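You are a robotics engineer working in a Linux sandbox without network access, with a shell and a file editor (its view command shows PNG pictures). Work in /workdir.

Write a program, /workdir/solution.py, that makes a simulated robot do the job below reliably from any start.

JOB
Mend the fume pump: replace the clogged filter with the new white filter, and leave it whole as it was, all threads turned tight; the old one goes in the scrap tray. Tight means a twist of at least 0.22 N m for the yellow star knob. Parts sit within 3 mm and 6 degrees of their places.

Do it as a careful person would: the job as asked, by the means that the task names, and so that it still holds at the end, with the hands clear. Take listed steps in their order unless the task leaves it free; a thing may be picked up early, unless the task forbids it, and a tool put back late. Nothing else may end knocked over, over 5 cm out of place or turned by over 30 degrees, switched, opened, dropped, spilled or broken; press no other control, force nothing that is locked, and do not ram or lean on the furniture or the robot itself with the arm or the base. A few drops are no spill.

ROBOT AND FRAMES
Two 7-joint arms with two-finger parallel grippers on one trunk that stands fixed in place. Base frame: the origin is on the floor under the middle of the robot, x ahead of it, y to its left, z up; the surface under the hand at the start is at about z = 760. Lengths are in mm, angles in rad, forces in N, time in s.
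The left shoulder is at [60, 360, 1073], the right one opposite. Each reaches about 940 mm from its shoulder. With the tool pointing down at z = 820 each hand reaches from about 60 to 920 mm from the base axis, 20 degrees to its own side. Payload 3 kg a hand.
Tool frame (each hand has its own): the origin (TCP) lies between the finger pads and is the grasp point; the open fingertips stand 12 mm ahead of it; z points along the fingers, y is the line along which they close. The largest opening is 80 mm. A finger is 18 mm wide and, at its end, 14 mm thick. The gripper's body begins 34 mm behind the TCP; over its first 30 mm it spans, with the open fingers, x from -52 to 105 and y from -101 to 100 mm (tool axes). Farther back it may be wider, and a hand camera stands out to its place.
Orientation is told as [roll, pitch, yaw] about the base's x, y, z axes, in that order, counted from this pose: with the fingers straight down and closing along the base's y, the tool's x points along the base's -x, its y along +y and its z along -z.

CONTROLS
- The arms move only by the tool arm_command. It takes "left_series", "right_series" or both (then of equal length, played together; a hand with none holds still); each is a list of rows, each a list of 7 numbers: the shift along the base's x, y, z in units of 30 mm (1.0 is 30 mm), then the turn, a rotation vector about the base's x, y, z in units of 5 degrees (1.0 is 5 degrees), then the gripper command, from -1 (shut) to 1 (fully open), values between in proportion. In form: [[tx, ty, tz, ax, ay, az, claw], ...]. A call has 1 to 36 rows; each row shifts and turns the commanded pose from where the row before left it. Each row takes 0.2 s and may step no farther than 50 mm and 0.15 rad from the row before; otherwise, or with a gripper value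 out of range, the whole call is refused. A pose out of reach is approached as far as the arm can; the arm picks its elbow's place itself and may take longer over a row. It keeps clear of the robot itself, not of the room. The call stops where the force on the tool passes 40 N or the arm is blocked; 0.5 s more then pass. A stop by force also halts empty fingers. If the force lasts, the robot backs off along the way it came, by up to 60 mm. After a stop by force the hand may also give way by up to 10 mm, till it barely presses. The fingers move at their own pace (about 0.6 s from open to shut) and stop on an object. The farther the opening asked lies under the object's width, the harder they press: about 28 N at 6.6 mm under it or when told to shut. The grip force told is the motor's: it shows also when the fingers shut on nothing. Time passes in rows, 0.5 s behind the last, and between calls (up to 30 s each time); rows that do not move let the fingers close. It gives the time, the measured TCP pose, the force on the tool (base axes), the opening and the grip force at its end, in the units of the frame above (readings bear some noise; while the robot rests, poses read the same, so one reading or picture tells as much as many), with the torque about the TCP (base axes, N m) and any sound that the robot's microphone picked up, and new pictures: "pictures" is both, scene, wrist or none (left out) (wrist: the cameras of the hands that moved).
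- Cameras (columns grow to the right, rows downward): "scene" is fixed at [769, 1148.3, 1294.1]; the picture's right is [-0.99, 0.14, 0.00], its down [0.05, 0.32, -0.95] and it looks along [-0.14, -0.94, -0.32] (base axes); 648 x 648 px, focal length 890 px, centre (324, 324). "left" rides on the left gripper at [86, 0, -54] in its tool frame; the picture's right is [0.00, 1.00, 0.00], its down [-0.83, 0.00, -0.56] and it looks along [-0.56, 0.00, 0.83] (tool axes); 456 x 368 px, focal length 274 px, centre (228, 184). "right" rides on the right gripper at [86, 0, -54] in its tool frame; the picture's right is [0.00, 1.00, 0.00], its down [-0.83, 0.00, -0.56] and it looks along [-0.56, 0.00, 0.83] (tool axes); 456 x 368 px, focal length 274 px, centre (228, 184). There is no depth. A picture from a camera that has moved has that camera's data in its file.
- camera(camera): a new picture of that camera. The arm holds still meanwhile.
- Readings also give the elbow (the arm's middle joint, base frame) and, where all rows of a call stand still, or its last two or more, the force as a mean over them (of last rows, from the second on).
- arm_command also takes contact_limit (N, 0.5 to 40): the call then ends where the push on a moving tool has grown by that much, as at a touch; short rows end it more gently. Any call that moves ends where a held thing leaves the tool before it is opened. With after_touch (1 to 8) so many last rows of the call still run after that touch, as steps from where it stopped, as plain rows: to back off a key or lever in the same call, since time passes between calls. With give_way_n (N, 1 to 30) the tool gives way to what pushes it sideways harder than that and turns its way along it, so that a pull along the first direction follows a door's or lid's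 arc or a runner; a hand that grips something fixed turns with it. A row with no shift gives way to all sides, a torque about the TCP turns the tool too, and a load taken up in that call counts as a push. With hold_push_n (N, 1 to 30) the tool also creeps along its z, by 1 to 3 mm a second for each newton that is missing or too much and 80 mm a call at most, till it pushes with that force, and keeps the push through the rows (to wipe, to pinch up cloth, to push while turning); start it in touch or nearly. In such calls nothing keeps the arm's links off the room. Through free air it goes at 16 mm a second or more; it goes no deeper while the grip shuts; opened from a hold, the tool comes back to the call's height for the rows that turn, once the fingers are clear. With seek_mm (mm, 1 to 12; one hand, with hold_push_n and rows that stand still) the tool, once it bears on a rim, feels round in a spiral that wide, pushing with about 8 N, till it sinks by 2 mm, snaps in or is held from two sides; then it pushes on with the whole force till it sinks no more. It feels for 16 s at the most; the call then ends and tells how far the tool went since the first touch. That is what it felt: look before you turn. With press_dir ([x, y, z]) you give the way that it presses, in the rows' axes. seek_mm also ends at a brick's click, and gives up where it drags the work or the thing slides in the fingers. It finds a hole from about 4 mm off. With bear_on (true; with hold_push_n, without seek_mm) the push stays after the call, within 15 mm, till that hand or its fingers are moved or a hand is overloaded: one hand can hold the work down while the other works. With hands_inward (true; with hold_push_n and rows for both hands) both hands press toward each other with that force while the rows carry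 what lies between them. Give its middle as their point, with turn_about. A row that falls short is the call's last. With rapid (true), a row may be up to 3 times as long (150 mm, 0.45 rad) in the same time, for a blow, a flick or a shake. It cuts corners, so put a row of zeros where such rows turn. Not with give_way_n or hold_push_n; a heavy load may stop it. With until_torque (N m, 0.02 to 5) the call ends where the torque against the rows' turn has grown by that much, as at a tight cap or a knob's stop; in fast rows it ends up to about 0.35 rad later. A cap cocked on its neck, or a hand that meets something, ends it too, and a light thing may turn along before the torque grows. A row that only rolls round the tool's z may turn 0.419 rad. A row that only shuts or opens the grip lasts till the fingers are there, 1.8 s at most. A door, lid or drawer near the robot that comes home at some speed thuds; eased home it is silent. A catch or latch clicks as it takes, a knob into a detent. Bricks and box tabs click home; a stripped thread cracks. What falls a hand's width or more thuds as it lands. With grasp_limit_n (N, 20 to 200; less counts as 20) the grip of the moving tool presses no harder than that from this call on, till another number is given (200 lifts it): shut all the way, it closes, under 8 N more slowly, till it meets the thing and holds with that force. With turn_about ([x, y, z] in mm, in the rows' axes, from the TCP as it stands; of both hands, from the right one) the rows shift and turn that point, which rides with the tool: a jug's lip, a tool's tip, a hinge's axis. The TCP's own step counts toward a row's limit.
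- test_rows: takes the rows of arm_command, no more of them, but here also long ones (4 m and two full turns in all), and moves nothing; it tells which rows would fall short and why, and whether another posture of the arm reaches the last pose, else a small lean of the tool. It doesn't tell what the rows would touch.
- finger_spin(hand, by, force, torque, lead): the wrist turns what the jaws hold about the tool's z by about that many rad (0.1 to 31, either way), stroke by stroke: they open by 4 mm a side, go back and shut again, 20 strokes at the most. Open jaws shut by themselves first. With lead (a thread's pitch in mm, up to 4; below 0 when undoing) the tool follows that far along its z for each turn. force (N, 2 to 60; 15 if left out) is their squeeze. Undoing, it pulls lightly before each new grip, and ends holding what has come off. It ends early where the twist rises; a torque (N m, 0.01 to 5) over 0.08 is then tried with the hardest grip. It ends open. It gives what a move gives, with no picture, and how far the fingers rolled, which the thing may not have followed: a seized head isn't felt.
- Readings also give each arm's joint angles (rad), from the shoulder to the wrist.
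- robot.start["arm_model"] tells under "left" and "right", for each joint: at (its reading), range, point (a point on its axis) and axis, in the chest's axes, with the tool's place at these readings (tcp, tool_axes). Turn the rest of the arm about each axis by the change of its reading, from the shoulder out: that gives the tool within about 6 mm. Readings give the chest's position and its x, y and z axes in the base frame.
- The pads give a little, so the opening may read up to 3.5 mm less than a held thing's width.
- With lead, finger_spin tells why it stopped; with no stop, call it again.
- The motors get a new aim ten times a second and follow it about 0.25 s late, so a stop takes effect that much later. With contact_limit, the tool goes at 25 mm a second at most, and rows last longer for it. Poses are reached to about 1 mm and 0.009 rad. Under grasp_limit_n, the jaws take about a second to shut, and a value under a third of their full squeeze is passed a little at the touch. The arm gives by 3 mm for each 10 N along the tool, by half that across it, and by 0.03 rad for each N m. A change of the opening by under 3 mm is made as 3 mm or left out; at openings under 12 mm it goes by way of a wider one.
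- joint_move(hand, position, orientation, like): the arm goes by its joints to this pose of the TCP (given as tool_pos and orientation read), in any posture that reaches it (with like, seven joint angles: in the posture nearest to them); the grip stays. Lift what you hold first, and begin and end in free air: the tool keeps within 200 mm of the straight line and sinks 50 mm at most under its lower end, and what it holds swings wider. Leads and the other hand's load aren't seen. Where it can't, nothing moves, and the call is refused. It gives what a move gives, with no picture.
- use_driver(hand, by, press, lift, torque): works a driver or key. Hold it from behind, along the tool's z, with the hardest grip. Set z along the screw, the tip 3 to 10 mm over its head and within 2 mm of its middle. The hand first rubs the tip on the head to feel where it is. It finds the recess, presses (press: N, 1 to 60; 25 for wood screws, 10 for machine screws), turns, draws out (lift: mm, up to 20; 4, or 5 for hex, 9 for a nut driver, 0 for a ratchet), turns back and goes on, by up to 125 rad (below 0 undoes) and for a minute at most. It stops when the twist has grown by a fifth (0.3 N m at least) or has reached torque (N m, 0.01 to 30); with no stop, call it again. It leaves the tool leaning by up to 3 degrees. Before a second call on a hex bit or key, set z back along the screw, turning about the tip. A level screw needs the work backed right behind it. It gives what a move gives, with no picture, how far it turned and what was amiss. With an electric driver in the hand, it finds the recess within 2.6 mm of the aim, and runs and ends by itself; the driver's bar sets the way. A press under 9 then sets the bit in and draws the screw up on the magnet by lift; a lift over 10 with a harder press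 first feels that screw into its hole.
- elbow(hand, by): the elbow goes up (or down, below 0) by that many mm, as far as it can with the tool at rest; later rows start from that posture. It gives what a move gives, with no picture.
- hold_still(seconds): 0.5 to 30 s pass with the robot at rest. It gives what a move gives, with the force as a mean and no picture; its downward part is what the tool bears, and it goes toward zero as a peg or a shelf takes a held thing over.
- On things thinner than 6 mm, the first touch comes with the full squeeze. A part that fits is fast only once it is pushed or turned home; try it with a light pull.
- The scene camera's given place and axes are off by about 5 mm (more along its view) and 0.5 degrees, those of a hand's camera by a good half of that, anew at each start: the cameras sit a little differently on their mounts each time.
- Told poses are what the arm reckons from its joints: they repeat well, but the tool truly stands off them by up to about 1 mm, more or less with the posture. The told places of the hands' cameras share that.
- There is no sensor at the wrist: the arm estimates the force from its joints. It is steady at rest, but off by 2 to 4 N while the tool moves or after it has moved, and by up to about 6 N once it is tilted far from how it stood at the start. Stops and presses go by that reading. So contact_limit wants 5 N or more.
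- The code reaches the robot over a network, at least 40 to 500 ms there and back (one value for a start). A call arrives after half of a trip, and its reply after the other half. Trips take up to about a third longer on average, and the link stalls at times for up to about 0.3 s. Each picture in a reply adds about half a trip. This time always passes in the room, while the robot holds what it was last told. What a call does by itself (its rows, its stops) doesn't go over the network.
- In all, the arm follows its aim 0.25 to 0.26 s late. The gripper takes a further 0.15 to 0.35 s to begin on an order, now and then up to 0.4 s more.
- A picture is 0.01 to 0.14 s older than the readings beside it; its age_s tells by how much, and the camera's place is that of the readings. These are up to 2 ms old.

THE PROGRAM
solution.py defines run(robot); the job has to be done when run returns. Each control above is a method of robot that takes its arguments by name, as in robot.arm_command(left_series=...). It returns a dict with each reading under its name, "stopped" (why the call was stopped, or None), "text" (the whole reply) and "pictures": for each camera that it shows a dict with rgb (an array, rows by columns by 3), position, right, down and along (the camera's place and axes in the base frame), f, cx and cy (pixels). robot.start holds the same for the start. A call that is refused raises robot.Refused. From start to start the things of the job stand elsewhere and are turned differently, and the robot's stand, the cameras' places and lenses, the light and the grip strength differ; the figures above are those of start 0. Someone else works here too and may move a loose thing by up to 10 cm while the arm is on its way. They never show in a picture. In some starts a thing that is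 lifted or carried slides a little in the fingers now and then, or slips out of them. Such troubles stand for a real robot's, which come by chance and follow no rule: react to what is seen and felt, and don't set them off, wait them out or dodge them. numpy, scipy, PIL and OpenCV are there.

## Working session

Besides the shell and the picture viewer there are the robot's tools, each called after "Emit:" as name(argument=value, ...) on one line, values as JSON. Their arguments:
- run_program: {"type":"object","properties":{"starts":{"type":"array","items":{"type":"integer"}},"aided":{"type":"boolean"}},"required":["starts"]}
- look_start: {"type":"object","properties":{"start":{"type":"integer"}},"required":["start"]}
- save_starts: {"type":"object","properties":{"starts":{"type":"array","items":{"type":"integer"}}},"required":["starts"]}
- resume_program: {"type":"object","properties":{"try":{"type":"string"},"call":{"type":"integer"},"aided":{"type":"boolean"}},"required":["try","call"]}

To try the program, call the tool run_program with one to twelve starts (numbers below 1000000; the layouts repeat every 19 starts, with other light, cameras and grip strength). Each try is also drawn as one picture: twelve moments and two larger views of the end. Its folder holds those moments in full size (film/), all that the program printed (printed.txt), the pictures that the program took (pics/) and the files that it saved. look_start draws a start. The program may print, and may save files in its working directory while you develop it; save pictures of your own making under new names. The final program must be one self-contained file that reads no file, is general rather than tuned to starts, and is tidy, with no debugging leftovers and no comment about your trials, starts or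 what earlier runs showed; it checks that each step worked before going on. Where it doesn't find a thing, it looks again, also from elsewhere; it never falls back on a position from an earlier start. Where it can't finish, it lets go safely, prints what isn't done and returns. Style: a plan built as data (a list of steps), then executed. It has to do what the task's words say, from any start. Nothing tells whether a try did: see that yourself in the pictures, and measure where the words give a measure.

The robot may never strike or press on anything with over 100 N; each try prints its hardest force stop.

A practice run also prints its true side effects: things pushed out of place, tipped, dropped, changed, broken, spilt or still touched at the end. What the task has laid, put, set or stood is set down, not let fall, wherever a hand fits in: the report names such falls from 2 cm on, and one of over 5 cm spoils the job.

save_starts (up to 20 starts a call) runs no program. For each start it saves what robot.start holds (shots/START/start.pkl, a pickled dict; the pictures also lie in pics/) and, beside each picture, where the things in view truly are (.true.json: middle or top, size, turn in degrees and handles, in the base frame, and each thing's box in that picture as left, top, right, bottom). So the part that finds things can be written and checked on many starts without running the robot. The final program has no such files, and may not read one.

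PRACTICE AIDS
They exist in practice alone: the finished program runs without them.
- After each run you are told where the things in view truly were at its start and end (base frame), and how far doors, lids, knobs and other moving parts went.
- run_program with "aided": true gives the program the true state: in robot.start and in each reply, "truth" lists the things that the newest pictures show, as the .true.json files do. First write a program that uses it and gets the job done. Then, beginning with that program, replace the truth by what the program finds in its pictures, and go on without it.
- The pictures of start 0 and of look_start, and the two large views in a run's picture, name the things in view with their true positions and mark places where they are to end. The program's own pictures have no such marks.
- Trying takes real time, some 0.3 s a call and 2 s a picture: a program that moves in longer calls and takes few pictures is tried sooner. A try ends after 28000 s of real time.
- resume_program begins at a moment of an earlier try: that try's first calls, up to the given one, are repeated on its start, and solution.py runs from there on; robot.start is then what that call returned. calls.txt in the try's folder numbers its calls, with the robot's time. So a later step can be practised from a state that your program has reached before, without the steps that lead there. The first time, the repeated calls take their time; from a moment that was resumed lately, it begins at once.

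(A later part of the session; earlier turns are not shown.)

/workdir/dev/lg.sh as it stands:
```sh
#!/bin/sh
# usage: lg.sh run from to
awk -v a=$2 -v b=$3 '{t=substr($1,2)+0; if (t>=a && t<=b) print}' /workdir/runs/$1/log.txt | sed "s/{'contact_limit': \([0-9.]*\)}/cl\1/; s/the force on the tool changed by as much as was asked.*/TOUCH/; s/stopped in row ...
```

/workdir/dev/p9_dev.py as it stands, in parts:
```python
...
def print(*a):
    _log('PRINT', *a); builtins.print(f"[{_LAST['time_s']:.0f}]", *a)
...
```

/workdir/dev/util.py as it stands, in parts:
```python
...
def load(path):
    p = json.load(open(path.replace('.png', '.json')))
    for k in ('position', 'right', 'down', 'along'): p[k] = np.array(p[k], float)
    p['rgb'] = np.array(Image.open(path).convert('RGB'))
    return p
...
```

```bash
cd /workdir/runs; for s in 0 1 8 3; do sed 's/, /,/g' 010_start$s/log.txt | cut -c1-200; done
```

```text
stiff [735.  20. 912.] -90.0 0.0
[2.3] over p=[735.0,20.3,972.3] o=[0.0,0.1] yaw=0.0 F=[0.3,-0.4,-0.9] Tz=0.17 gap=58.0  ''
[3.9] at p=[735.4,19.7,923.0] o=[0.0,0.0] yaw=-0.1 F=[0.3,0.5,-0.5] Tz=0.06 gap=58.0  ''
[5.2] grip p=[735.5,19.7,923.1] o=[0.0,0.0] yaw=-0.1 F=[0.4,0.7,-0.4] Tz=0.06 gap=35.4  ''
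     true [735.0,20.0,912.0] -90.0 0 [735.0,57.0,836.0] -90.0 0
[6.1] ax0 1 p=[735.5,19.7,923.1] o=[0.0,0.0] yaw=-0.1 F=[-3.1,-0.3,-0.3] Tz=0.06 gap=35.4  ''
[6.9] ax0 2 p=[735.9,19.7,923.2] o=[0.0,0.2] yaw=-0.1 F=[-5.3,-1.3,-0.4] Tz=0.03 gap=35.4  ''
[7.7] ax0 3 p=[736.1,20.0,923.4] o=[0.0,0.2] yaw=-0.1 F=[-6.0,-1.5,0.1] Tz=0.01 gap=35.4  ''
[8.5] ax0 4 p=[736.9,19.9,923.5] o=[0.1,0.4] yaw=0.0 F=[-6.7,-1.1,1.6] Tz=-0.03 gap=35.4  ''
     true [736.0,20.0,912.0] -90.0 1 [736.0,57.0,836.0] -90.0 1
[9.4] ax0 5 p=[737.5,19.8,923.9] o=[0.2,0.4] yaw=0.0 F=[-6.7,-1.1,1.4] Tz=-0.04 gap=35.4  ''
     true [737.0,20.0,913.0] -90.0 1 [736.0,57.0,836.0] -90.0 1
[10.4] ax0 0 p=[735.4,19.9,923.0] o=[0.3,-0.1] yaw=0.0 F=[2.1,-1.1,-0.1] Tz=0.04 gap=35.4  ''
[11.2] ax0 -2 p=[735.1,19.9,923.1] o=[0.3,-0.2] yaw=0.0 F=[6.5,-0.7,0.1] Tz=0.03 gap=35.4  ''
[12.0] ax0 -4 p=[733.1,19.9,924.1] o=[0.4,-0.4] yaw=0.0 F=[6.9,0.8,0.1] Tz=-0.05 gap=35.4  ''
     true [733.0,20.0,913.0] -90.0 1 [734.0,57.0,836.0] -90.0 1
[12.9] ax0 0 p=[735.4,19.8,923.1] o=[0.3,0.1] yaw=-0.1 F=[1.9,-0.4,0.1] Tz=-0.07 gap=35.4  ''
[13.7] ax1 1 p=[735.4,19.8,923.1] o=[0.3,0.1] yaw=-0.1 F=[-1.0,-3.3,0.4] Tz=-0.04 gap=35.4  ''
[14.5] ax1 2 p=[735.4,19.8,923.1] o=[0.3,0.1] yaw=-0.1 F=[0.5,-5.0,0.8] Tz=-0.03 gap=35.4  ''
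[15.3] ax1 3 p=[735.4,19.8,923.1] o=[0.3,0.1] yaw=-0.1 F=[-1.4,-7.4,1.0] Tz=-0.01 gap=35.2  ''
[16.1] ax1 4 p=[735.5,20.1,923.2] o=[0.2,0.1] yaw=-0.1 F=[-3.0,-9.6,1.3] Tz=-0.02 gap=35.2  ''
     true [735.0,20.0,912.0] -90.0 0 [735.0,57.0,836.0] -90.0 0
[17.1] ax1 5 p=[735.6,21.0,923.9] o=[-0.1,0.1] yaw=-0.1 F=[-5.5,-10.8,2.2] Tz=0.0 gap=35.2  ''
     true [735.0,21.0,913.0] -90.0 0 [735.0,57.0,836.0] -90.0 0
[18.0] ax1 0 p=[735.6,19.8,923.2] o=[0.3,0.0] yaw=-0.1 F=[2.4,-1.4,-0.3] Tz=-0.09 gap=35.4  ''
[18.8] ax1 -2 p=[735.6,19.7,923.2] o=[0.4,0.0] yaw=-0.1 F=[3.1,3.8,-0.4] Tz=-0.11 gap=35.4  ''
[19.6] ax1 -4 p=[735.2,19.6,923.3] o=[0.4,-0.2] yaw=-0.1 F=[4.6,7.4,0.1] Tz=-0.15 gap=35.4  ''
     true [735.0,20.0,912.0] -90.0 0 [735.0,57.0,836.0] -90.0 0
[20.5] ax1 0 p=[735.7,19.6,923.2] o=[0.4,0.0] yaw=-0.1 F=[1.8,-0.4,-0.3] Tz=-0.03 gap=35.4  ''
[21.3] y3 p=[735.7,19.6,923.2] o=[0.3,0.0] yaw=-0.1 F=[-2.1,-7.8,0.3] Tz=0.03 gap=35.2  ''
[22.9] open p=[735.6,19.5,923.0] o=[0.4,0.0] yaw=-0.1 F=[0.2,-0.5,0.9] Tz=-0.08 gap=48.2  ''
[23.7] zero p=[735.7,19.5,923.2] o=[0.4,0.0] yaw=-0.1 F=[0.2,-0.5,0.9] Tz=-0.07 gap=48.2  ''
[24.5] tiny p=[735.7,19.5,923.2] o=[0.4,0.0] yaw=-0.1 F=[0.2,-0.5,0.9] Tz=-0.07 gap=48.2  ''
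[25.3] back p=[735.1,19.7,923.4] o=[-0.1,0.0] yaw=-0.1 F=[0.8,-0.3,1.1] Tz=-0.11 gap=48.2  ''
     true [735.0,20.0,912.0] -90.0 0 [735.0,57.0,836.0] -90.0 0
[28.7] z 1 p=[735.1,19.5,923.2] o=[-0.2,0.1] yaw=-0.1 F=[0.9,0.1,-1.0] Tz=-0.12 gap=35.4  ''
[29.5] z 2 p=[735.1,19.5,923.2] o=[-0.2,0.1] yaw=-0.1 F=[0.8,0.3,-4.1] Tz=-0.12 gap=35.4  ''
[30.3] z 3 p=[735.1,19.6,923.2] o=[-0.3,0.1] yaw=-0.1 F=[0.9,0.4,-7.2] Tz=-0.13 gap=35.4  ''
[31.1] z 0 p=[735.1,19.6,923.2] o=[-0.3,0.1] yaw=-0.1 F=[-0.5,-0.3,0.9] Tz=-0.12 gap=35.4  ''
[32.6] z -1 p=[735.1,19.6,923.2] o=[-0.3,0.1] yaw=-0.1 F=[0.5,0.1,2.5] Tz=-0.13 gap=35.4  ''
[33.4] z -2 p=[735.1,19.6,923.2] o=[-0.3,0.0] yaw=-0.1 F=[0.3,-0.1,4.5] Tz=-0.13 gap=35.4  ''
[34.2] z -3 p=[735.1,19.6,923.2] o=[-0.3,0.0] yaw=-0.1 F=[-0.2,-0.4,6.1] Tz=-0.11 gap=35.4  ''
[35.0] z -4 p=[735.1,19.6,923.2] o=[-0.3,0.0] yaw=-0.1 F=[-0.7,-0.8,7.7] Tz=-0.12 gap=35.4  ''
[35.8] z 0 p=[735.1,19.6,923.2] o=[-0.3,0.0] yaw=-0.1 F=[1.2,0.3,1.7] Tz=-0.11 gap=35.4  ''
[37.1] touch p=[735.1,19.6,923.2] o=[-0.3,0.0] yaw=-0.1 F=[1.2,0.3,1.3] Tz=-0.11 gap=35.4 stopped in row 3 (right hand): the force on the tool changed "stopped in row 3 (right hand): the force on the 
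time_s: 37.1
left_tool_pos: [472.2,231.1,1132.7]
left_orientation: [0.002,0.002,0.0]
left_force: [0.8,0.0,-0.1]
left_ft_torque: [0.04,0.0,-0.07]
left_finger_gap: 80.0
left_grip_force: 0.0
left_joint angles: [0.14,-0.396,0.145,2.32,0.058,1.216,0.253]
left_elbow: [11.7,355.1,1395.8]
right_tool_pos: [735.1,19.6,923.2]
right_orientation: [-0.006,0.0,-0.002]
right_force: [1.2,0.3,1.3]
right_ft_torque: [-0.05,0.08,-0.11]
right_finger_gap: 35.4
right_grip_force: 28.2
right_joint angles: [0.435,0.918,0.134,1.047,-0.12,1.185,0.564]
right_elbow: [328.0,-223.1,1199.9]
right joints allow a turn about the tool's z of: [1.571,-4.363]
chest position: [-0.1,0.1,1073.0]
chest axes: [[1.0,0.0,0.0],[0.0,1.0,0.0],[0.0,0.0,1.0]]
stopped in row 3 (right hand): the force on the tool changed by as much as was asked; the commanded pose now lies on the row's line,as far along as the tool got
[37.9] zero p=[735.1,19.6,923.2] o=[-0.3,0.0] yaw=-0.1 F=[1.1,0.2,1.1] Tz=-0.12 gap=35.4  ''
[38.7] tiny p=[735.1,19.6,923.2] o=[-0.3,0.0] yaw=-0.1 F=[1.1,0.3,1.1] Tz=-0.12 gap=35.4  ''
plain [635.  20. 912.] -90.0 0.0
[2.2] over p=[635.9,20.4,973.7] o=[-0.1,0.1] yaw=0.0 F=[-0.5,-0.3,1.4] Tz=-0.05 gap=58.0  ''
[4.0] at p=[635.8,20.4,922.8] o=[0.0,0.0] yaw=0.0 F=[-0.3,0.2,2.7] Tz=0.09 gap=58.0  ''
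[5.8] grip p=[635.9,20.2,922.9] o=[0.1,0.0] yaw=0.0 F=[-0.3,0.3,2.9] Tz=0.11 gap=35.3  ''
     true [635.0,20.0,912.0] -90.0 0 [635.0,57.0,836.0] -90.0 0
[8.1] stroke p=[634.2,21.5,923.4] o=[0.2,0.1] yaw=120.4 F=[-6.4,-1.2,2.5] Tz=0.01 gap=35.3  ''
[10.0] stroke p=[635.1,18.8,923.8] o=[0.2,-0.1] yaw=240.6 F=[-4.1,-0.2,-1.8] Tz=0.01 gap=35.3  ''
     true [636.0,20.0,913.0] 150.0 0 [636.0,57.0,836.0] -90.0 0
[12.0] open p=[635.1,18.7,923.8] o=[0.3,-0.1] yaw=240.8 F=[0.0,1.5,-0.1] Tz=0.06 gap=48.2  ''
[15.0] back p=[636.3,20.1,924.1] o=[0.1,0.1] yaw=-0.3 F=[0.2,-0.1,0.1] Tz=0.12 gap=48.2  ''
[16.8] grip p=[636.2,20.0,924.2] o=[0.0,0.1] yaw=0.1 F=[0.1,-0.4,-0.7] Tz=0.08 gap=35.3  ''
[18.7] stroke p=[635.3,20.6,924.7] o=[0.0,0.2] yaw=120.6 F=[-3.3,-0.2,-0.9] Tz=-0.02 gap=35.3  ''
[20.6] stroke p=[635.2,19.2,925.1] o=[-0.1,-0.2] yaw=240.5 F=[-3.6,-3.7,-0.7] Tz=-0.08 gap=35.3  ''
     true [636.0,20.0,913.0] 31.0 0 [636.0,57.0,836.0] -90.0 0
[22.7] open p=[635.2,19.2,925.2] o=[0.0,-0.2] yaw=240.7 F=[0.1,-0.4,0.9] Tz=-0.06 gap=48.2  ''
[25.6] back p=[636.5,20.6,925.8] o=[0.3,-0.2] yaw=-0.4 F=[-1.0,-0.8,-0.5] Tz=0.08 gap=48.2  ''
[27.5] grip p=[636.7,20.0,925.5] o=[0.1,-0.2] yaw=0.0 F=[-1.0,-2.6,0.0] Tz=0.11 gap=35.3  ''
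[30.4] stroke p=[635.9,18.4,926.5] o=[0.0,0.0] yaw=240.4 F=[-4.5,-5.6,2.0] Tz=0.06 gap=35.3  ''
     true [637.0,19.0,914.0] -88.0 0 [636.0,56.0,836.0] -89.0 0
[32.5] open p=[635.9,18.3,926.5] o=[-0.1,0.0] yaw=240.6 F=[0.1,-0.7,1.7] Tz=0.01 gap=48.2  ''
[35.4] back p=[636.3,20.2,926.7] o=[0.1,0.2] yaw=-0.6 F=[1.3,0.2,1.8] Tz=-0.04 gap=48.2  ''
[37.2] grip p=[636.4,19.3,926.9] o=[0.0,0.2] yaw=0.0 F=[1.0,-2.5,2.2] Tz=-0.05 gap=35.3  ''
[40.1] stroke p=[636.4,19.4,927.7] o=[0.1,0.0] yaw=240.4 F=[-0.3,-4.0,1.0] Tz=0.01 gap=35.3  ''
     true [637.0,19.0,915.0] 153.0 0 [636.0,56.0,836.0] -89.0 0
[41.6] open p=[636.5,20.4,927.7] o=[0.1,0.0] yaw=239.9 F=[0.0,-1.7,0.3] Tz=0.03 gap=48.2  ''
[44.5] back p=[636.8,19.7,928.0] o=[0.2,0.1] yaw=-0.5 F=[-0.3,-0.3,-0.3] Tz=0.05 gap=48.2  ''
[46.3] grip p=[636.7,19.5,927.7] o=[0.0,0.1] yaw=-0.1 F=[-1.6,-2.7,-0.2] Tz=0.01 gap=35.3  ''
[49.3] stroke p=[636.5,19.2,928.5] o=[0.1,0.0] yaw=240.5 F=[0.0,-3.2,0.5] Tz=-0.01 gap=35.3  ''
     true [637.0,19.0,915.0] 34.0 0 [636.0,56.0,836.0] -89.0 0
[50.7] open p=[636.3,20.5,928.6] o=[0.1,0.0] yaw=240.1 F=[-0.6,0.8,1.0] Tz=0.01 gap=48.2  ''
[53.6] back p=[636.5,20.4,928.8] o=[0.1,0.1] yaw=-0.4 F=[0.1,-0.6,1.7] Tz=-0.05 gap=48.2  ''
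[55.9] grip p=[636.6,19.5,928.7] o=[0.0,0.1] yaw=-0.1 F=[-0.3,-3.5,2.1] Tz=-0.06 gap=35.0  ''
give [685.  20. 912.] -90.0 0.0
[2.4] over p=[684.8,20.1,973.2] o=[-0.2,0.2] yaw=0.0 F=[-0.3,-0.4,1.6] Tz=-0.07 gap=58.1  ''
[4.2] at p=[685.4,19.7,922.7] o=[-0.1,0.1] yaw=0.0 F=[0.4,-0.5,1.4] Tz=0.04 gap=58.1  ''
[6.0] grip p=[685.5,19.8,922.8] o=[-0.1,0.1] yaw=0.0 F=[1.0,-0.3,1.3] Tz=-0.06 gap=35.3  ''
     true [685.0,20.0,912.0] -90.0 0 [685.0,57.0,836.0] -90.0 0
[8.5] stroke p=[684.7,20.3,923.1] o=[0.0,0.1] yaw=120.3 F=[-2.9,-1.0,0.5] Tz=0.08 gap=35.3  ''
[10.6] stroke p=[684.6,19.1,923.4] o=[-0.1,0.0] yaw=240.3 F=[-2.5,-4.0,0.1] Tz=-0.12 gap=35.3  ''
     true [685.0,20.0,913.0] 150.0 0 [685.0,57.0,836.0] -90.0 0
[12.1] open p=[684.2,20.2,923.2] o=[-0.1,0.1] yaw=240.1 F=[-0.1,-0.9,0.7] Tz=0.06 gap=48.2  ''
[15.0] back p=[685.1,19.5,923.1] o=[0.3,0.0] yaw=-0.5 F=[-1.6,1.0,0.1] Tz=-0.02 gap=48.2  ''
[16.8] grip p=[684.7,19.6,923.0] o=[-0.2,0.1] yaw=0.0 F=[0.4,2.0,-0.5] Tz=0.05 gap=35.3  ''
[19.0] stroke p=[685.1,19.4,923.3] o=[-0.1,-0.2] yaw=120.0 F=[1.1,1.4,0.6] Tz=-0.12 gap=35.3  ''
[21.1] stroke p=[685.1,19.9,923.6] o=[-0.2,-0.1] yaw=239.9 F=[-0.9,-0.3,1.4] Tz=-0.02 gap=35.3  ''
     true [685.0,20.0,913.0] 30.0 0 [685.0,57.0,836.0] -90.0 0
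[22.6] open p=[685.1,19.8,923.6] o=[-0.2,-0.1] yaw=239.7 F=[-1.2,-0.3,0.9] Tz=-0.05 gap=48.2  ''
[25.5] back p=[685.4,19.2,923.6] o=[0.2,0.2] yaw=-0.5 F=[-0.9,0.2,0.3] Tz=0.0 gap=48.2  ''
[27.3] grip p=[685.3,19.7,923.3] o=[0.1,0.3] yaw=0.0 F=[-0.7,0.5,0.9] Tz=-0.03 gap=35.3  ''
[31.0] stroke p=[684.4,19.4,924.0] o=[0.2,0.0] yaw=240.2 F=[0.1,-0.7,0.3] Tz=-0.08 gap=35.3  ''
     true [685.0,20.0,914.0] -90.0 0 [685.0,57.0,836.0] -90.0 0
[32.7] open p=[684.3,19.5,923.4] o=[0.2,0.0] yaw=240.1 F=[-0.4,-0.1,0.1] Tz=-0.03 gap=48.2  ''
[35.6] back p=[684.6,18.7,923.5] o=[0.3,-0.2] yaw=-0.3 F=[-1.3,-0.1,1.5] Tz=0.02 gap=48.2  ''
[37.4] grip p=[684.3,19.8,923.6] o=[0.2,-0.2] yaw=-0.1 F=[-1.3,0.1,1.1] Tz=0.01 gap=35.3  ''
[41.1] stroke p=[685.1,20.3,923.9] o=[0.3,0.0] yaw=240.0 F=[-2.4,0.3,1.0] Tz=-0.06 gap=35.3  ''
     true [685.0,20.0,915.0] 150.0 0 [685.0,57.0,836.0] -90.0 0
[42.7] open p=[685.4,19.8,923.7] o=[0.3,0.0] yaw=239.9 F=[-2.5,0.0,1.3] Tz=-0.04 gap=48.2  ''
[45.6] back p=[685.3,19.4,924.1] o=[0.7,0.1] yaw=-0.5 F=[-0.3,-0.8,0.7] Tz=-0.04 gap=48.2  ''
[47.5] grip p=[685.4,19.7,924.0] o=[0.6,0.1] yaw=0.0 F=[-0.1,-0.4,0.6] Tz=-0.07 gap=35.3  ''
[51.2] stroke p=[684.5,19.4,924.6] o=[0.6,0.4] yaw=240.1 F=[-1.0,0.8,1.2] Tz=-0.13 gap=35.3  ''
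     true [685.0,20.0,915.0] 30.0 0 [685.0,57.0,836.0] -90.0 0
[52.8] open p=[684.5,19.4,924.6] o=[0.7,0.4] yaw=240.0 F=[-1.0,0.5,1.2] Tz=-0.12 gap=48.2  ''
[55.7] back p=[684.4,19.5,924.5] o=[1.0,0.1] yaw=-0.3 F=[-0.2,1.2,0.4] Tz=0.03 gap=48.2  ''
[57.5] grip p=[684.5,19.8,924.5] o=[0.9,0.1] yaw=0.1 F=[-0.5,1.2,0.1] Tz=0.0 gap=35.3  ''
spin [585.  20. 912.] -90.0 0.0
[2.0] over p=[586.3,20.7,972.2] o=[-0.1,0.0] yaw=0.0 F=[-0.3,0.0,1.1] Tz=-0.08 gap=58.0  ''
[3.9] at p=[585.7,20.3,922.7] o=[0.0,0.0] yaw=0.0 F=[1.0,0.8,-0.3] Tz=-0.08 gap=58.0  ''
[5.8] grip p=[585.6,19.8,922.6] o=[-0.2,0.0] yaw=0.0 F=[-0.4,-2.0,0.3] Tz=0.02 gap=35.3  ''
     true [585.0,20.0,912.0] -90.0 0 [585.0,57.0,836.0] -90.0 0
[45.6] spin p=[584.6,19.9,924.0] o=[-0.3,-0.1] yaw=156.3 F=[-0.2,0.3,0.5] Tz=0.02 gap=54.5  'fingers rolled: -9.006\nstrokes: 4'
     true [585.0,20.0,913.0] 66.0 0 [585.0,57.0,836.0] -90.0 0
[95.7] spin p=[585.4,19.5,925.5] o=[0.0,-0.6] yaw=132.1 F=[0.5,0.0,0.3] Tz=0.06 gap=54.5  'fingers rolled: -9.006\nstrokes: 5'
     true [585.0,20.0,915.0] -138.0 0 [585.0,57.0,836.0] -90.0 0
```

```bash
cd /workdir/dev; ./lg.sh 008_start19 175 443 200 | grep -v "^\S* \S* pic" | awk 'NR>22' | sed 's/ T [-0-9.]* gap/ g/' | cut -c1-150; grep -h -o "stopped in row [0-9]* ([a-z]* hand): .*" ../runs/00[468]*/log.txt ../runs/00[468]*/printed.txt | sed 's/row [0-9]*//' | cut -c1-250| sort | uniq -c | sort -rn | head
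```

```text
[223.7 #99] STEP set the cover aside
[227.4 #100] r 14 [714.0,-6.2,947.9] [ 0. 0. 28.2] F [1.7,1.1,2.5] g 52.9 
[228.2 #101] seek_near fume pump [715. -5.3 835.5] head -6 tilt 0.0 r=0.69 (0.0s) TRUE [718.0,31.0,836.0] yaw -96.0 tilt 0
[228.2 #101] seek_near clear cover [713.8 -5.9 860.2] head -6 tilt 0.0 r=0.80 (0.0s) TRUE [714.0,-6.0,861.0] yaw -98.0 tilt 0
[229.3 #102] r 1 [714.5,-6.0,933.8] [ 0. -0.1 28.2] F [1.1,-0.2,1.6] g 52.9 
[231.6 #103] r 8 cl8 [714.6,-5.8,902.0] [ 0. 0. 28.7] F [2.0,-0.9,1.8] g 52.9 
[233.4 #104] r 1 [714.5,-5.9,902.1] [ 0. 0. 28.7] F [1.9,-0.8,1.9] g 27.1 
[238.0 #105] r 20 cl10 [714.1,-5.8,1001.6] [ 0. 0. 28.7] F [0.9,-1.3,-2.1] g 27.1 
[242.7 #106] r 20 [686.0,-434.0,897.5] [-0.1 -0.1 -6.8] F [1.5,0.6,-0.7] g 27.1 
[243.6 #107] seek_held clear cover [ 685.8 -433.3 854.4] head -42 tilt 0.1 r=0.81 (0.4s) TRUE [685.0,-434.0,855.0] yaw -133.0 tilt 0
[245.1 #108] r 1 [685.4,-434.6,890.6] [ 0.4 0. -6.7] F [2.5,-0.7,2.1] g 27.1 
[248.6 #109] r 15 cl6.0 [686.3,-434.4,841.9] [-0.1 0. -6.8] F [-0.4,0.6,0.4] g 27.1 row15 TOUCH
[249.8 #110] r 3 cl6.0 [686.0,-434.4,841.9] [-0.1 0. -6.8] F [1.0,0.8,0.1] g 27.1 row3 TOUCH
[251.1 #111] r 1 [686.0,-434.4,841.8] [-0.1 0. -6.8] F [0.9,0.9,0.1] g 43.0 
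[252.2 #112] r 2 [685.4,-434.3,886.0] [-0.1 0. -6.8] F [2.4,0.6,0.5] g 43.0 
[253.0 #113] seek_near clear cover [ 685.6 -433.6 800.2] head -42 tilt 0.0 r=0.81 (0.0s) TRUE [686.0,-434.0,800.0] yaw -134.0 tilt 0
[253.0 #113] STEP set the clamp disc aside
[257.1 #114] r 16 [714.1,-6.4,931.9] [ 0.2 -0.2 28.5] F [1.6,1.2,0.7] g 43.0 
[257.9 #115] seek_near fume pump [715.2 -5.1 835.5] head -6 tilt 0.0 r=0.77 (0.0s) TRUE [718.0,31.0,836.0] yaw -96.0 tilt 0
[257.9 #115] seek_near clamp disc [714.2 -5.5 876.9] head -6 tilt 0.0 r=0.70 (0.1s) TRUE [714.0,-6.0,877.0] yaw -90.0 tilt 0
[259.0 #116] r 1 [714.8,-5.3,917.2] [-0.2 0. 28.4] F [1.4,-0.5,0.3] g 43.0 
[261.3 #117] r 8 cl8 [715.0,-5.3,885.9] [-0.2 0.1 28.4] F [-1.0,-0.2,1.3] g 43.0 
[263.5 #118] r 1 [715.1,-5.2,886.2] [ 0.3 0.1 28.5] F [1.4,0.0,-1.0] g 18.1 
[266.2 #119] r 10 cl10 [715.1,-5.4,935.4] [ 0. 0.3 28.5] F [1.5,0.1,-1.4] g 18.1 
[269.9 #120] r 15 [646.3,-273.1,830.7] [ 0. -0.3 28.5] F [1.4,0.9,-0.7] g 18.1 
[270.8 #121] seek_held clamp disc [ 645.5 -273.1 820.6] head -6 tilt 0.5 r=0.78 (0.3s) TRUE [645.0,-274.0,822.0] yaw -86.0 tilt 0
[272.1 #122] r 1 [647.2,-274.3,825.4] [ 0. 0.2 28.2] F [0.2,1.0,1.9] g 18.1 
[275.7 #123] r 16 cl6.0 [646.4,-274.1,776.3] [ 0. 0.2 28.2] F [3.2,0.2,-0.2] g 18.1 row15 TOUCH
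[276.9 #124] r 3 cl6.0 [646.6,-274.1,776.3] [ 0. 0.2 28.2] F [2.9,-0.4,-0.4] g 18.1 row2 TOUCH
[278.1 #125] r 1 [646.6,-274.0,776.3] [ 0. 0.2 28.2] F [3.0,-0.3,-0.7] g 34.0 
[279.2 #126] r 2 [646.8,-274.1,820.7] [ 0. 0.2 28.2] F [2.4,1.7,-0.1] g 34.0 
[280.1 #127] seek_near clamp disc [ 645.2 -274.2 766.9] head -6 tilt 0.0 r=0.70 (0.1s) TRUE [645.0,-274.0,767.0] yaw -86.0 tilt 0
[280.1 #127] STEP put the clogged filter in the scrap tray
[283.4 #128] r 12 [469.3,-400.4,1090.1] [-0.1 -0.1 0.4] F [1.8,0.9,0.5] g 34.0 
[289.3 #129] l 26 [678.2,51.5,983.3] [ -0.3 14.9 169. ] F [0.2,-0.5,-0.2] g 80.0 
[290.1 #130] seek_near fume pump None r=0.00 (0.0s) TRUE [718.0,31.0,836.0] yaw -96.0 tilt 0
[295.1 #131] l 21 [689.0,68.1,1011.0] [ 0. -5.8 -40.8] F [0.0,0.1,-0.5] g 80.0 
[296.0 #132] seek_near fume pump [716.6 -1.9 835.5] head -6 tilt 0.0 r=0.61 (0.1s) TRUE [718.0,31.0,836.0] yaw -96.0 tilt 0
[299.2 #133] l 11 [700.8,34.9,975.0] [ 0.2 -5.9 34.5] F [0.5,-1.2,-0.6] g 80.0 
[300.1 #134] seek_near fume pump [711.9 -1.3 835.5] head -6 tilt 0.0 r=0.67 (0.1s) TRUE [718.0,31.0,836.0] yaw -96.0 tilt 0
[305.6 #135] l 23 [689.2,21.3,1020.7] [ 0.1 15. -135.5] F [0.2,-0.9,-0.2] g 80.0 
[306.4 #136] seek_near fume pump None r=0.00 (0.0s) TRUE [718.0,31.0,836.0] yaw -96.0 tilt 0
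[310.9 #137] l 18 [683.8,48.4,999.5] [-0.2 -6. -5.8] F [0.6,-1.4,-0.6] g 80.0 
[311.8 #138] seek_near fume pump [714.7 -1. 835.5] head -6 tilt 0.0 r=0.59 (0.1s) TRUE [718.0,31.0,836.0] yaw -96.0 tilt 0
[311.8 #138] CAL [-2.05,-0.06,1.79,0.2,-0.3,-0.24] [714. -4.4 760. ] -6.0 [0.83,0.88,0.87] TRUE [645.0,-274.0,767.0] yaw -86.0 tilt 0
[314.4 #139] l 7 [714.7,-4.7,917.9] [ 0.3 -29.8 -29.1] F [1.2,-1.5,-1.1] g 77.1 
[315.3 #140] seek_near fume pump [714.1 -4.1 835.5] head -6 tilt 0.0 r=0.51 (0.0s) TRUE [718.0,31.0,836.0] yaw -96.0 tilt 0
[315.3 #140] seek_near clogged filter [713.5 -3.7 847.6] head -6 tilt 0.0 r=0.50 (0.1s) TRUE [714.0,-5.0,848.0] yaw -96.0 tilt 0
[316.4 #141] l 1 [713.5,-4.2,902.8] [ -0.1 -30.5 -28.9] F [0.9,-1.7,-0.7] g 77.1 
[318.7 #142] l 8 cl8 [713.6,-2.9,873.6] [ -0.2 -30. -29.2] F [0.6,-1.3,-0.1] g 77.1 
[320.4 #143] l 1 [713.4,-3.6,874.0] [ 0. -29.8 -29.4] F [-1.1,-2.7,0.6] g 50.8 
[325.1 #144] l 19 cl10 [713.4,-2.6,965.8] [ 0.1 -29.7 -29.4] F [1.0,-1.8,-2.2] g 50.8 
[328.0 #145] l 11 [662.1,284.3,973.6] [ -0.2 -29.9 -7.3] F [0.9,-2.0,-1.7] g 50.8 
[328.9 #146] seek_near scrap tray [773.3 266.9 770. ] head -0 tilt 0.0 r=0.66 (0.1s) TRUE [765.0,265.0,770.0] yaw -90.0 tilt 0
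[331.5 #147] l 9 [773.1,267.5,865.5] [ -0.2 -30. -7.3] F [0.8,-0.8,-0.5] g 50.8 
[332.4 #148] seek_held clogged filter [774.9 267.9 838.2] head 16 tilt 0.2 r=0.65 (0.6s) TRUE [775.0,267.0,839.0] yaw -74.0 tilt 1
[334.1 #149] l 1 [771.3,265.6,858.8] [ 0.4 -30. -7.6] F [0.6,-1.1,-1.1] g 50.8 
[337.7 #150] l 16 cl6.0 [771.6,267.8,810.5] [ -0.2 -29.9 -7.3] F [0.4,-0.5,0.2] g 50.8 row15 TOUCH
[338.9 #151] l 3 cl6.0 [771.9,267.4,810.4] [ -0.2 -29.9 -7.3] F [2.1,-0.7,-0.1] g 50.6 row3 TOUCH
[340.0 #152] l 1 [771.8,267.5,810.4] [ -0.2 -29.9 -7.3] F [1.9,-0.4,-0.8] g 66.8 
[341.1 #153] l 2 [771.4,267.4,854.0] [ 0.4 -29.9 -7.6] F [1.5,-1.1,-0.5] g 66.8 
[341.9 #154] seek_near clogged filter [774.1 269.6 783.6] head 16 tilt 0.0 r=0.63 (0.1s) TRUE [774.0,268.0,784.0] yaw -75.0 tilt 0
[341.9 #154] STEP fit the new filter
[345.4 #155] l 13 [469.3,400.0,1089.3] [ 0. -0.2 0.1] F [0.6,-1.0,-0.9] g 66.8 
[348.9 #156] r 13 [681.9,-154.7,851.9] [ -0.3 -29.8 18.1] F [1.6,-0.4,2.3] g 77.3 
[349.7 #157] seek_near white filter [ 681.2 -155.8 781.6] head 0 tilt 0.0 r=0.78 (0.1s) TRUE [681.0,-156.0,782.0] yaw 121.0 tilt 0
[350.9 #158] r 1 [682.0,-155.8,836.6] [ 0.2 -30. 18.4] F [1.4,-0.1,1.0] g 77.3 
[353.1 #159] r 8 cl8 [681.3,-156.0,807.2] [ 0.2 -30.1 18.3] F [2.6,0.4,2.3] g 77.3 
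[354.9 #160] r 1 [681.3,-156.1,807.2] [ 0.2 -30.1 18.4] F [2.6,0.4,2.3] g 50.0 
[357.6 #161] r 10 [631.1,-41.3,977.3] [ -0.2 -30. 28.8] F [2.5,-1.0,1.3] g 50.0 
[358.5 #162] seek_held white filter [630.9 -40.7 951.4] head 10 tilt 0.2 r=0.59 (0.7s) TRUE [630.0,-41.0,952.0] yaw 131.0 tilt 0
[358.5 #162] seek_near fume pump [715.6 -5.3 835.5] head -6 tilt 0.0 r=0.78 (0.0s) TRUE [718.0,31.0,836.0] yaw -96.0 tilt 0
[361.0 #163] r 5 [714.8,-4.8,967.9] [ -0.1 -29.9 28.7] F [1.8,1.4,0.6] g 50.0 
[366.8 #164] r 25 cl6.0 [715.0,-4.8,873.4] [ -0.1 -29.9 28.8] F [1.8,-1.0,1.2] g 50.0 row25 TOUCH
[368.1 #165] r 1 [715.0,-4.8,873.3] [ -0.1 -29.9 28.8] F [1.8,-0.8,1.1] g 67.0 
[369.1 #166] r 2 [714.6,-4.9,918.9] [ -0.1 -29.9 28.7] F [2.1,-0.9,1.6] g 67.0 
[370.0 #167] seek_near fume pump [715.4 -5.2 835.5] head -6 tilt 0.0 r=0.74 (0.0s) TRUE [718.0,31.0,836.0] yaw -96.0 tilt 0
[370.0 #167] seek_near white filter [715.2 -5. 847.6] head 10 tilt 0.0 r=0.57 (0.1s) TRUE [714.0,-5.0,848.0] yaw 131.0 tilt 0
[370.0 #167] STEP put the clamp disc back
[373.7 #168] r 14 [645.7,-273.9,822.1] [ 0.2 -0.1 8.1] F [-0.7,-0.3,-0.2] g 43.9 
[374.6 #169] seek_near clamp disc [ 645.6 -274. 766.9] head -6 tilt 0.0 r=0.71 (0.1s) TRUE [645.0,-274.0,767.0] yaw -86.0 tilt 0
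[375.9 #170] r 1 [645.8,-274.1,806.9] [ 0.2 -0.1 8.1] F [1.4,0.6,1.0] g 43.9 
[378.2 #171] r 8 cl8 [645.9,-274.2,776.4] [-0.3 0.1 8.6] F [2.5,-1.1,-1.0] g 43.9 
[379.5 #172] r 1 [645.7,-274.1,776.1] [-0.3 0.1 8.6] F [2.4,-1.2,-1.1] g 19.1 
[383.1 #173] r 15 [732.9,13.4,946.6] [ 0. 0.2 29.1] F [2.9,0.2,0.1] g 19.1 
[384.0 #174] seek_held clamp disc [732.4 14.2 936.5] head 14 tilt 0.4 r=0.79 (0.6s) TRUE [732.0,14.0,937.0] yaw -66.0 tilt 0
[384.0 #174] seek_near fume pump [715. -5.3 835.5] head -6 tilt 0.0 r=0.73 (0.0s) TRUE [718.0,31.0,836.0] yaw -96.0 tilt 0
[386.1 #175] r 3 [714.8,-5.8,937.7] [-0.2 -0.2 28.6] F [1.6,0.3,0.5] g 19.1 
[389.7 #176] r 14 cl6.0 [714.9,-5.7,886.1] [ 0.1 0.2 28.1] F [3.0,0.3,0.6] g 19.1 row14 TOUCH
[391.0 #177] r 1 [714.9,-5.7,886.0] [ 0.1 0.2 28.1] F [3.1,0.2,0.4] g 34.0 
[392.0 #178] r 2 [714.9,-5.7,930.9] [ 0.1 0.2 28.1] F [3.1,0.2,1.0] g 34.0 
[392.9 #179] seek_near fume pump [715. -5. 835.5] head -6 tilt 0.0 r=0.77 (0.0s) TRUE [718.0,31.0,836.0] yaw -96.0 tilt 0
[392.9 #179] seek_near clamp disc [714.8 -5. 876.9] head 13 tilt 0.0 r=0.68 (0.1s) TRUE [714.0,-6.0,877.0] yaw -67.0 tilt 0
[392.9 #179] STEP put the cover back
[397.0 #180] r 16 [685.0,-433.8,888.9] [ 0. 0. -6.6] F [1.8,0.7,2.5] g 53.1 
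[397.9 #181] seek_near clear cover [ 685.7 -433.6 800.2] head -42 tilt 0.0 r=0.82 (0.0s) TRUE [686.0,-434.0,800.0] yaw -134.0 tilt 0
[399.0 #182] r 1 [685.8,-433.1,873.6] [ 0. -0.1 -6.6] F [2.4,1.6,-0.4] g 53.1 
[401.3 #183] r 8 cl8 [685.9,-433.8,842.8] [ 0. 0. -6.6] F [1.5,0.1,1.0] g 53.1 
[403.2 #184] r 1 [685.9,-433.8,842.7] [ 0. -0.1 -6.9] F [2.2,-0.9,2.0] g 27.1 
[407.7 #185] r 19 [710.5,0.5,1012.6] [-0.1 0.2 29.3] F [0.6,1.6,0.6] g 27.1 
[408.6 #186] seek_held clear cover [710.1 2.1 969.4] head -5 tilt 0.3 r=0.76 (0.5s) TRUE [710.0,2.0,970.0] yaw -97.0 tilt 0
[408.6 #186] seek_near fume pump [715.1 -4.9 835.5] head -6 tilt 0.0 r=0.69 (0.0s) TRUE [718.0,31.0,836.0] yaw -96.0 tilt 0
[410.1 #187] r 1 [715.5,-5.6,1004.7] [ 0. 0.1 28.3] F [1.8,0.0,0.7] g 27.1 
[415.2 #188] r 27 cl6.0 [715.5,-5.8,927.4] [ 0. 0.2 28.3] F [1.4,-1.1,0.6] g 27.1 row22 TOUCH
[416.9 #189] r 8 cl6.0 [715.0,-5.8,915.9] [-0.4 -0.2 28.8] F [1.1,0.6,0.3] g 27.1 row5 TOUCH
[418.7 #190] r 5 cl6.0 [715.1,-5.8,902.9] [ 0.3 -0.2 28.3] F [4.1,-0.9,2.0] g 27.1 row5 TOUCH
[420.0 #191] r 1 [715.1,-5.8,902.8] [ 0.3 -0.2 28.3] F [4.0,-1.0,1.6] g 43.0 
[421.1 #192] r 2 [715.3,-5.5,947.9] [ 0. -0.1 28.3] F [1.8,0.1,-0.9] g 43.0 
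[421.9 #193] seek_near fume pump [714.9 -5.1 835.5] head -6 tilt 0.0 r=0.70 (0.0s) TRUE [718.0,31.0,836.0] yaw -96.0 tilt 0
[421.9 #193] seek_near clear cover [714.7 -5.2 860.2] head -6 tilt 0.0 r=0.80 (0.1s) TRUE [715.0,-6.0,861.0] yaw -99.0 tilt 0
[421.9 #193] STEP screw the knob on tight
[425.7 #194] r 14 [750.0,-274.2,827.7] [ 0. -0.2 7.6] F [1.2,0.8,1.4] g 58.2 
[426.5 #195] seek_near knob [ 749.9 -273.9 770.7] head -173 tilt 0.0 r=0.85 (0.2s) TRUE [750.0,-274.0,771.0] yaw -113.0 tilt 0
[427.8 #196] r 1 [750.8,-273.3,811.9] [ 0. -0.1 7. ] F [3.5,-0.2,1.0] g 58.2 
[430.0 #197] r 8 cl8 [749.7,-274.9,782.2] [0. 0.1 7. ] F [2.9,0.5,1.0] g 58.2 
[431.8 #198] r 1 [749.7,-274.9,782.3] [0. 0.1 7. ] F [2.9,0.4,0.9] g 30.9 
[435.5 #199] r 15 [731.3,12.9,952.7] [ 0.1 0.2 28.8] F [3.4,0.5,0.1] g 30.9 
[436.4 #200] seek_held knob [731.4 13.9 940.4] head -151 tilt 0.2 r=0.74 (0.6s) TRUE [731.0,14.0,941.0] yaw -91.0 tilt 0
[436.4 #200] seek_near fume pump [715.1 -5.1 835.5] head -6 tilt 0.0 r=0.70 (0.0s) TRUE [718.0,31.0,836.0] yaw -96.0 tilt 0
[442.8 #201] r 25 [714.4,-4.7,943.9] [ 0.2 0.2 -161.6] F [1.1,1.5,0.9] g 30.7 
     11 stopped in  (right hand): the force on the tool changed by as much as was asked; the  stopped in row 3 (right hand): the force on the tool changed by as much as was asked; the commanded pose now lies on the row's line, as far along as the tool got
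      8 stopped in  (right hand): the force on the tool changed by as much as was asked; the  stopped in row 2 (right hand): the force on the tool changed by as much as was asked; the commanded pose now lies on the row's line, as far along as the tool got
      6 stopped in  (right hand): the torque grew by the amount asked; the commanded pose is  stopped in row 3 (right hand): the torque grew by the amount asked; the commanded pose is now the measured one
      6 stopped in  (right hand): the force on the tool changed by as much as was asked; the  stopped in row 5 (right hand): the force on the tool changed by as much as was asked; the commanded pose now lies on the row's line, as far along as the tool got
      6 stopped in  (right hand): the force on the tool changed by as much as was asked; the  stopped in row 4 (right hand): the force on the tool changed by as much as was asked; the commanded pose now lies on the row's line, as far along as the tool got
      4 stopped in  (right hand): it sank and bears again, or is held from two sides; the com stopped in row 2 (right hand): it sank and bears again, or is held from two sides; the commanded pose is now the measured one
      3 stopped in  (right hand): the force on the tool changed by as much as was asked; the stopped in row 15 (right hand): the force on the tool changed by as much as was asked; the commanded pose now lies on the row's line, as far along as the tool got
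      3 stopped in  (right hand): the force on the tool changed by as much as was asked; the stopped in row 14 (right hand): the force on the tool changed by as much as was asked; the commanded pose now lies on the row's line, as far along as the tool got
      3 stopped in  (right hand): the force on the tool changed by as much as was asked; the commanded pose now lies on the row's line, as far along as the tool got stopped in row 4 (right hand): the force on the tool changed by as much as was asked; the com
      2 stopped in  (right hand): the force on the tool changed by as much as was asked; the commanded pose now lies on the row's line, as far along as the tool got stopped in row 2 (right hand): the force on the tool changed by as much as was asked; the com
```

```bash
cd /workdir/dev; cat vt.py; python3 - <<'EOF'
import pickle, cv2, numpy as np
P=pickle.load(open('/workdir/runs/008_start19/pics.pkl','rb'))
ims=[cv2.imdecode(np.frombuffer(P[i]['picture']['rgb'],np.uint8),1)[:,:,::-1] for i in (1,4,2,3,40,42)]
cv2.imwrite('tmp/z.png', np.vstack([np.hstack(ims[:3]),np.hstack(ims[3:])]))
import json
S=pickle.load(open('/workdir/shots/0/start.pkl','rb'))
print([ (j['range']) for j in S['arm_model']['right']['joints']] if 'joints' in S['arm_model']['right'] else S['arm_model']['right'])
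EOF
```

```text
import sys, time; sys.path.insert(0, '/workdir/dev')
import p1_vision as V
from p1_vision import *
from util import entries
from PIL import Image
np.set_printoptions(suppress=True,precision=2,linewidth=200)
R0 = np.diag([-1.0, 1.0, -1.0])
def mkview(c, r, mount=np.zeros(6)):
    tool = Pose(Rotation.from_euler('xyz', r[c + '_orientation']).as_matrix() @ R0, np.array(r[c + '_tool_pos'], float))
    v = View(r['pictures'][c], tool, r[c + '_finger_gap'], mount); v.rgb = np.asarray(r['pictures'][c]['rgb']); return v
def draw(view, items, scale=2, crop=None):
    im = cv2.resize(view.rgb.astype(np.uint8), None, fx=scale, fy=scale, interpolation=cv2.INTER_CUBIC if scale>=1 else cv2.INTER_AREA)
    for part, pose in items:
        if pose is None: continue
        _, uv, n, sign = view.outline(part, pose)
        ok = pick(view.clear, uv) > 0
        for p, s, o in zip(uv, sign, ok):
            if np.abs(p).max()<2000: cv2.circle(im, tuple(((p * scale - 0.5) * 16).astype(int)), 16, (0, 0, 255) if not o else (0, 255, 0) if s else (255, 0, 255), -1, cv2.LINE_AA, 4)
    if crop is not None:
        c, h = crop; im = cv2.getRectSubPix(im, (2 * h, 2 * h), tuple(map(float, c * scale)))
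    return im
def sheet(ims, cols, out='/workdir/tmp/z.png'):
    ims = ims + [0 * ims[0]] * (-len(ims) % cols)
    Image.fromarray(np.vstack([np.hstack(ims[i:i + cols]) for i in range(0, len(ims), cols)])).save(out)
{'at': [0.1316, 0.16458, 0.0857, 1.76994, -0.01466, 1.20637, 0.22235], 'range': [[-2.86234, 2.86234], [-1.72788, 1.72788], [-2.86234, 2.86234], [0.10472, 3.03687], [-2.86234, 2.86234], [-0.57596, 3.12414], [-3.64774, 2.07694]], 'point': [[60.0, -360.0, 0.0], [60.0, -360.0, 0.0], [111.3, -353.2, 311.7], [190.8, -335.6, 298.3], [569.8, -251.5, 238.9], [569.8, -251.5, 238.9], [655.8, -232.1, 132.0]], 'axis': [[0.0, 0.0, 1.0], [-0.1312, 0.9914, 0.0], [0.1625, 0.0215, 0.9865], [-0.2145, 0.9766, 0.014], [0.9119, 0.2053, -0.3553], [-0.2196, 0.9756, 0.0003], [0.0011, 0.0005, -1.0]], 'slides': [False, False, False, False, False, False, False], 'tcp': [655.9, -232.0, 32.0], 'tool_axes': [[-1.0, 0.001, -0.0011], [0.001, 1.0, 0.0005], [0.0011, 0.0005, -1.0]]}
```

View /workdir/dev/tmp/z.png

```text
The path /workdir/dev/tmp/z.png does not exist. Please provide a valid path.
```

View /workdir/runs/008_start22/film.png

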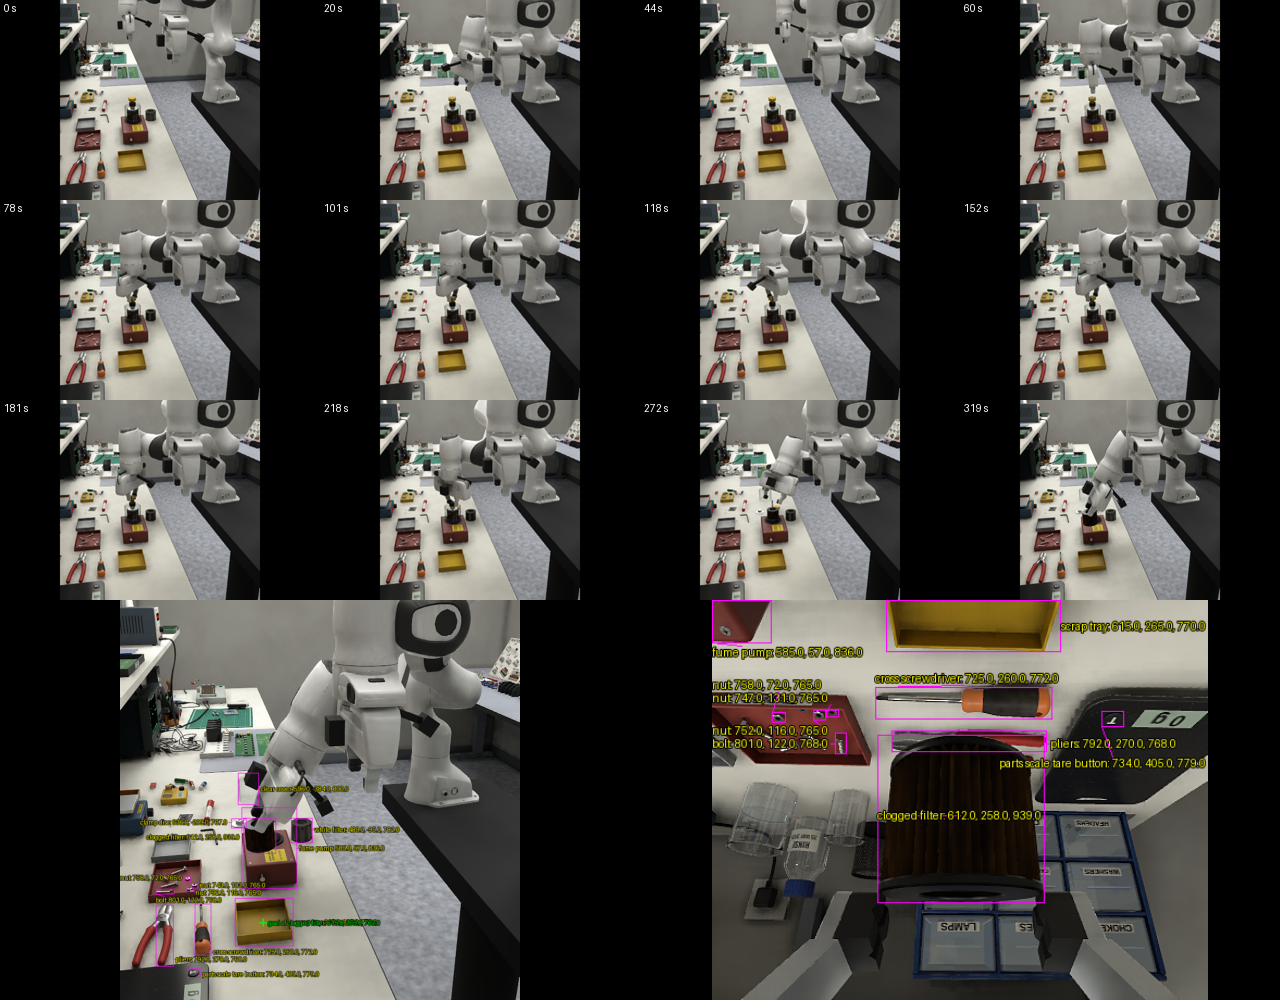

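```bash
cd /workdir/dev; python3 - <<'EOF'
import pickle, cv2, numpy as np
P=pickle.load(open('/workdir/runs/008_start19/pics.pkl','rb'))
ims=[cv2.imdecode(np.frombuffer(P[i]['picture']['rgb'],np.uint8),1)[:,:,::-1] for i in (1,4,2,3,40,42)]
cv2.imwrite('/workdir/tmp/z.png', np.vstack([np.hstack(ims[:3]),np.hstack(ims[3:])]))
EOF
```

```text
(no output)
```

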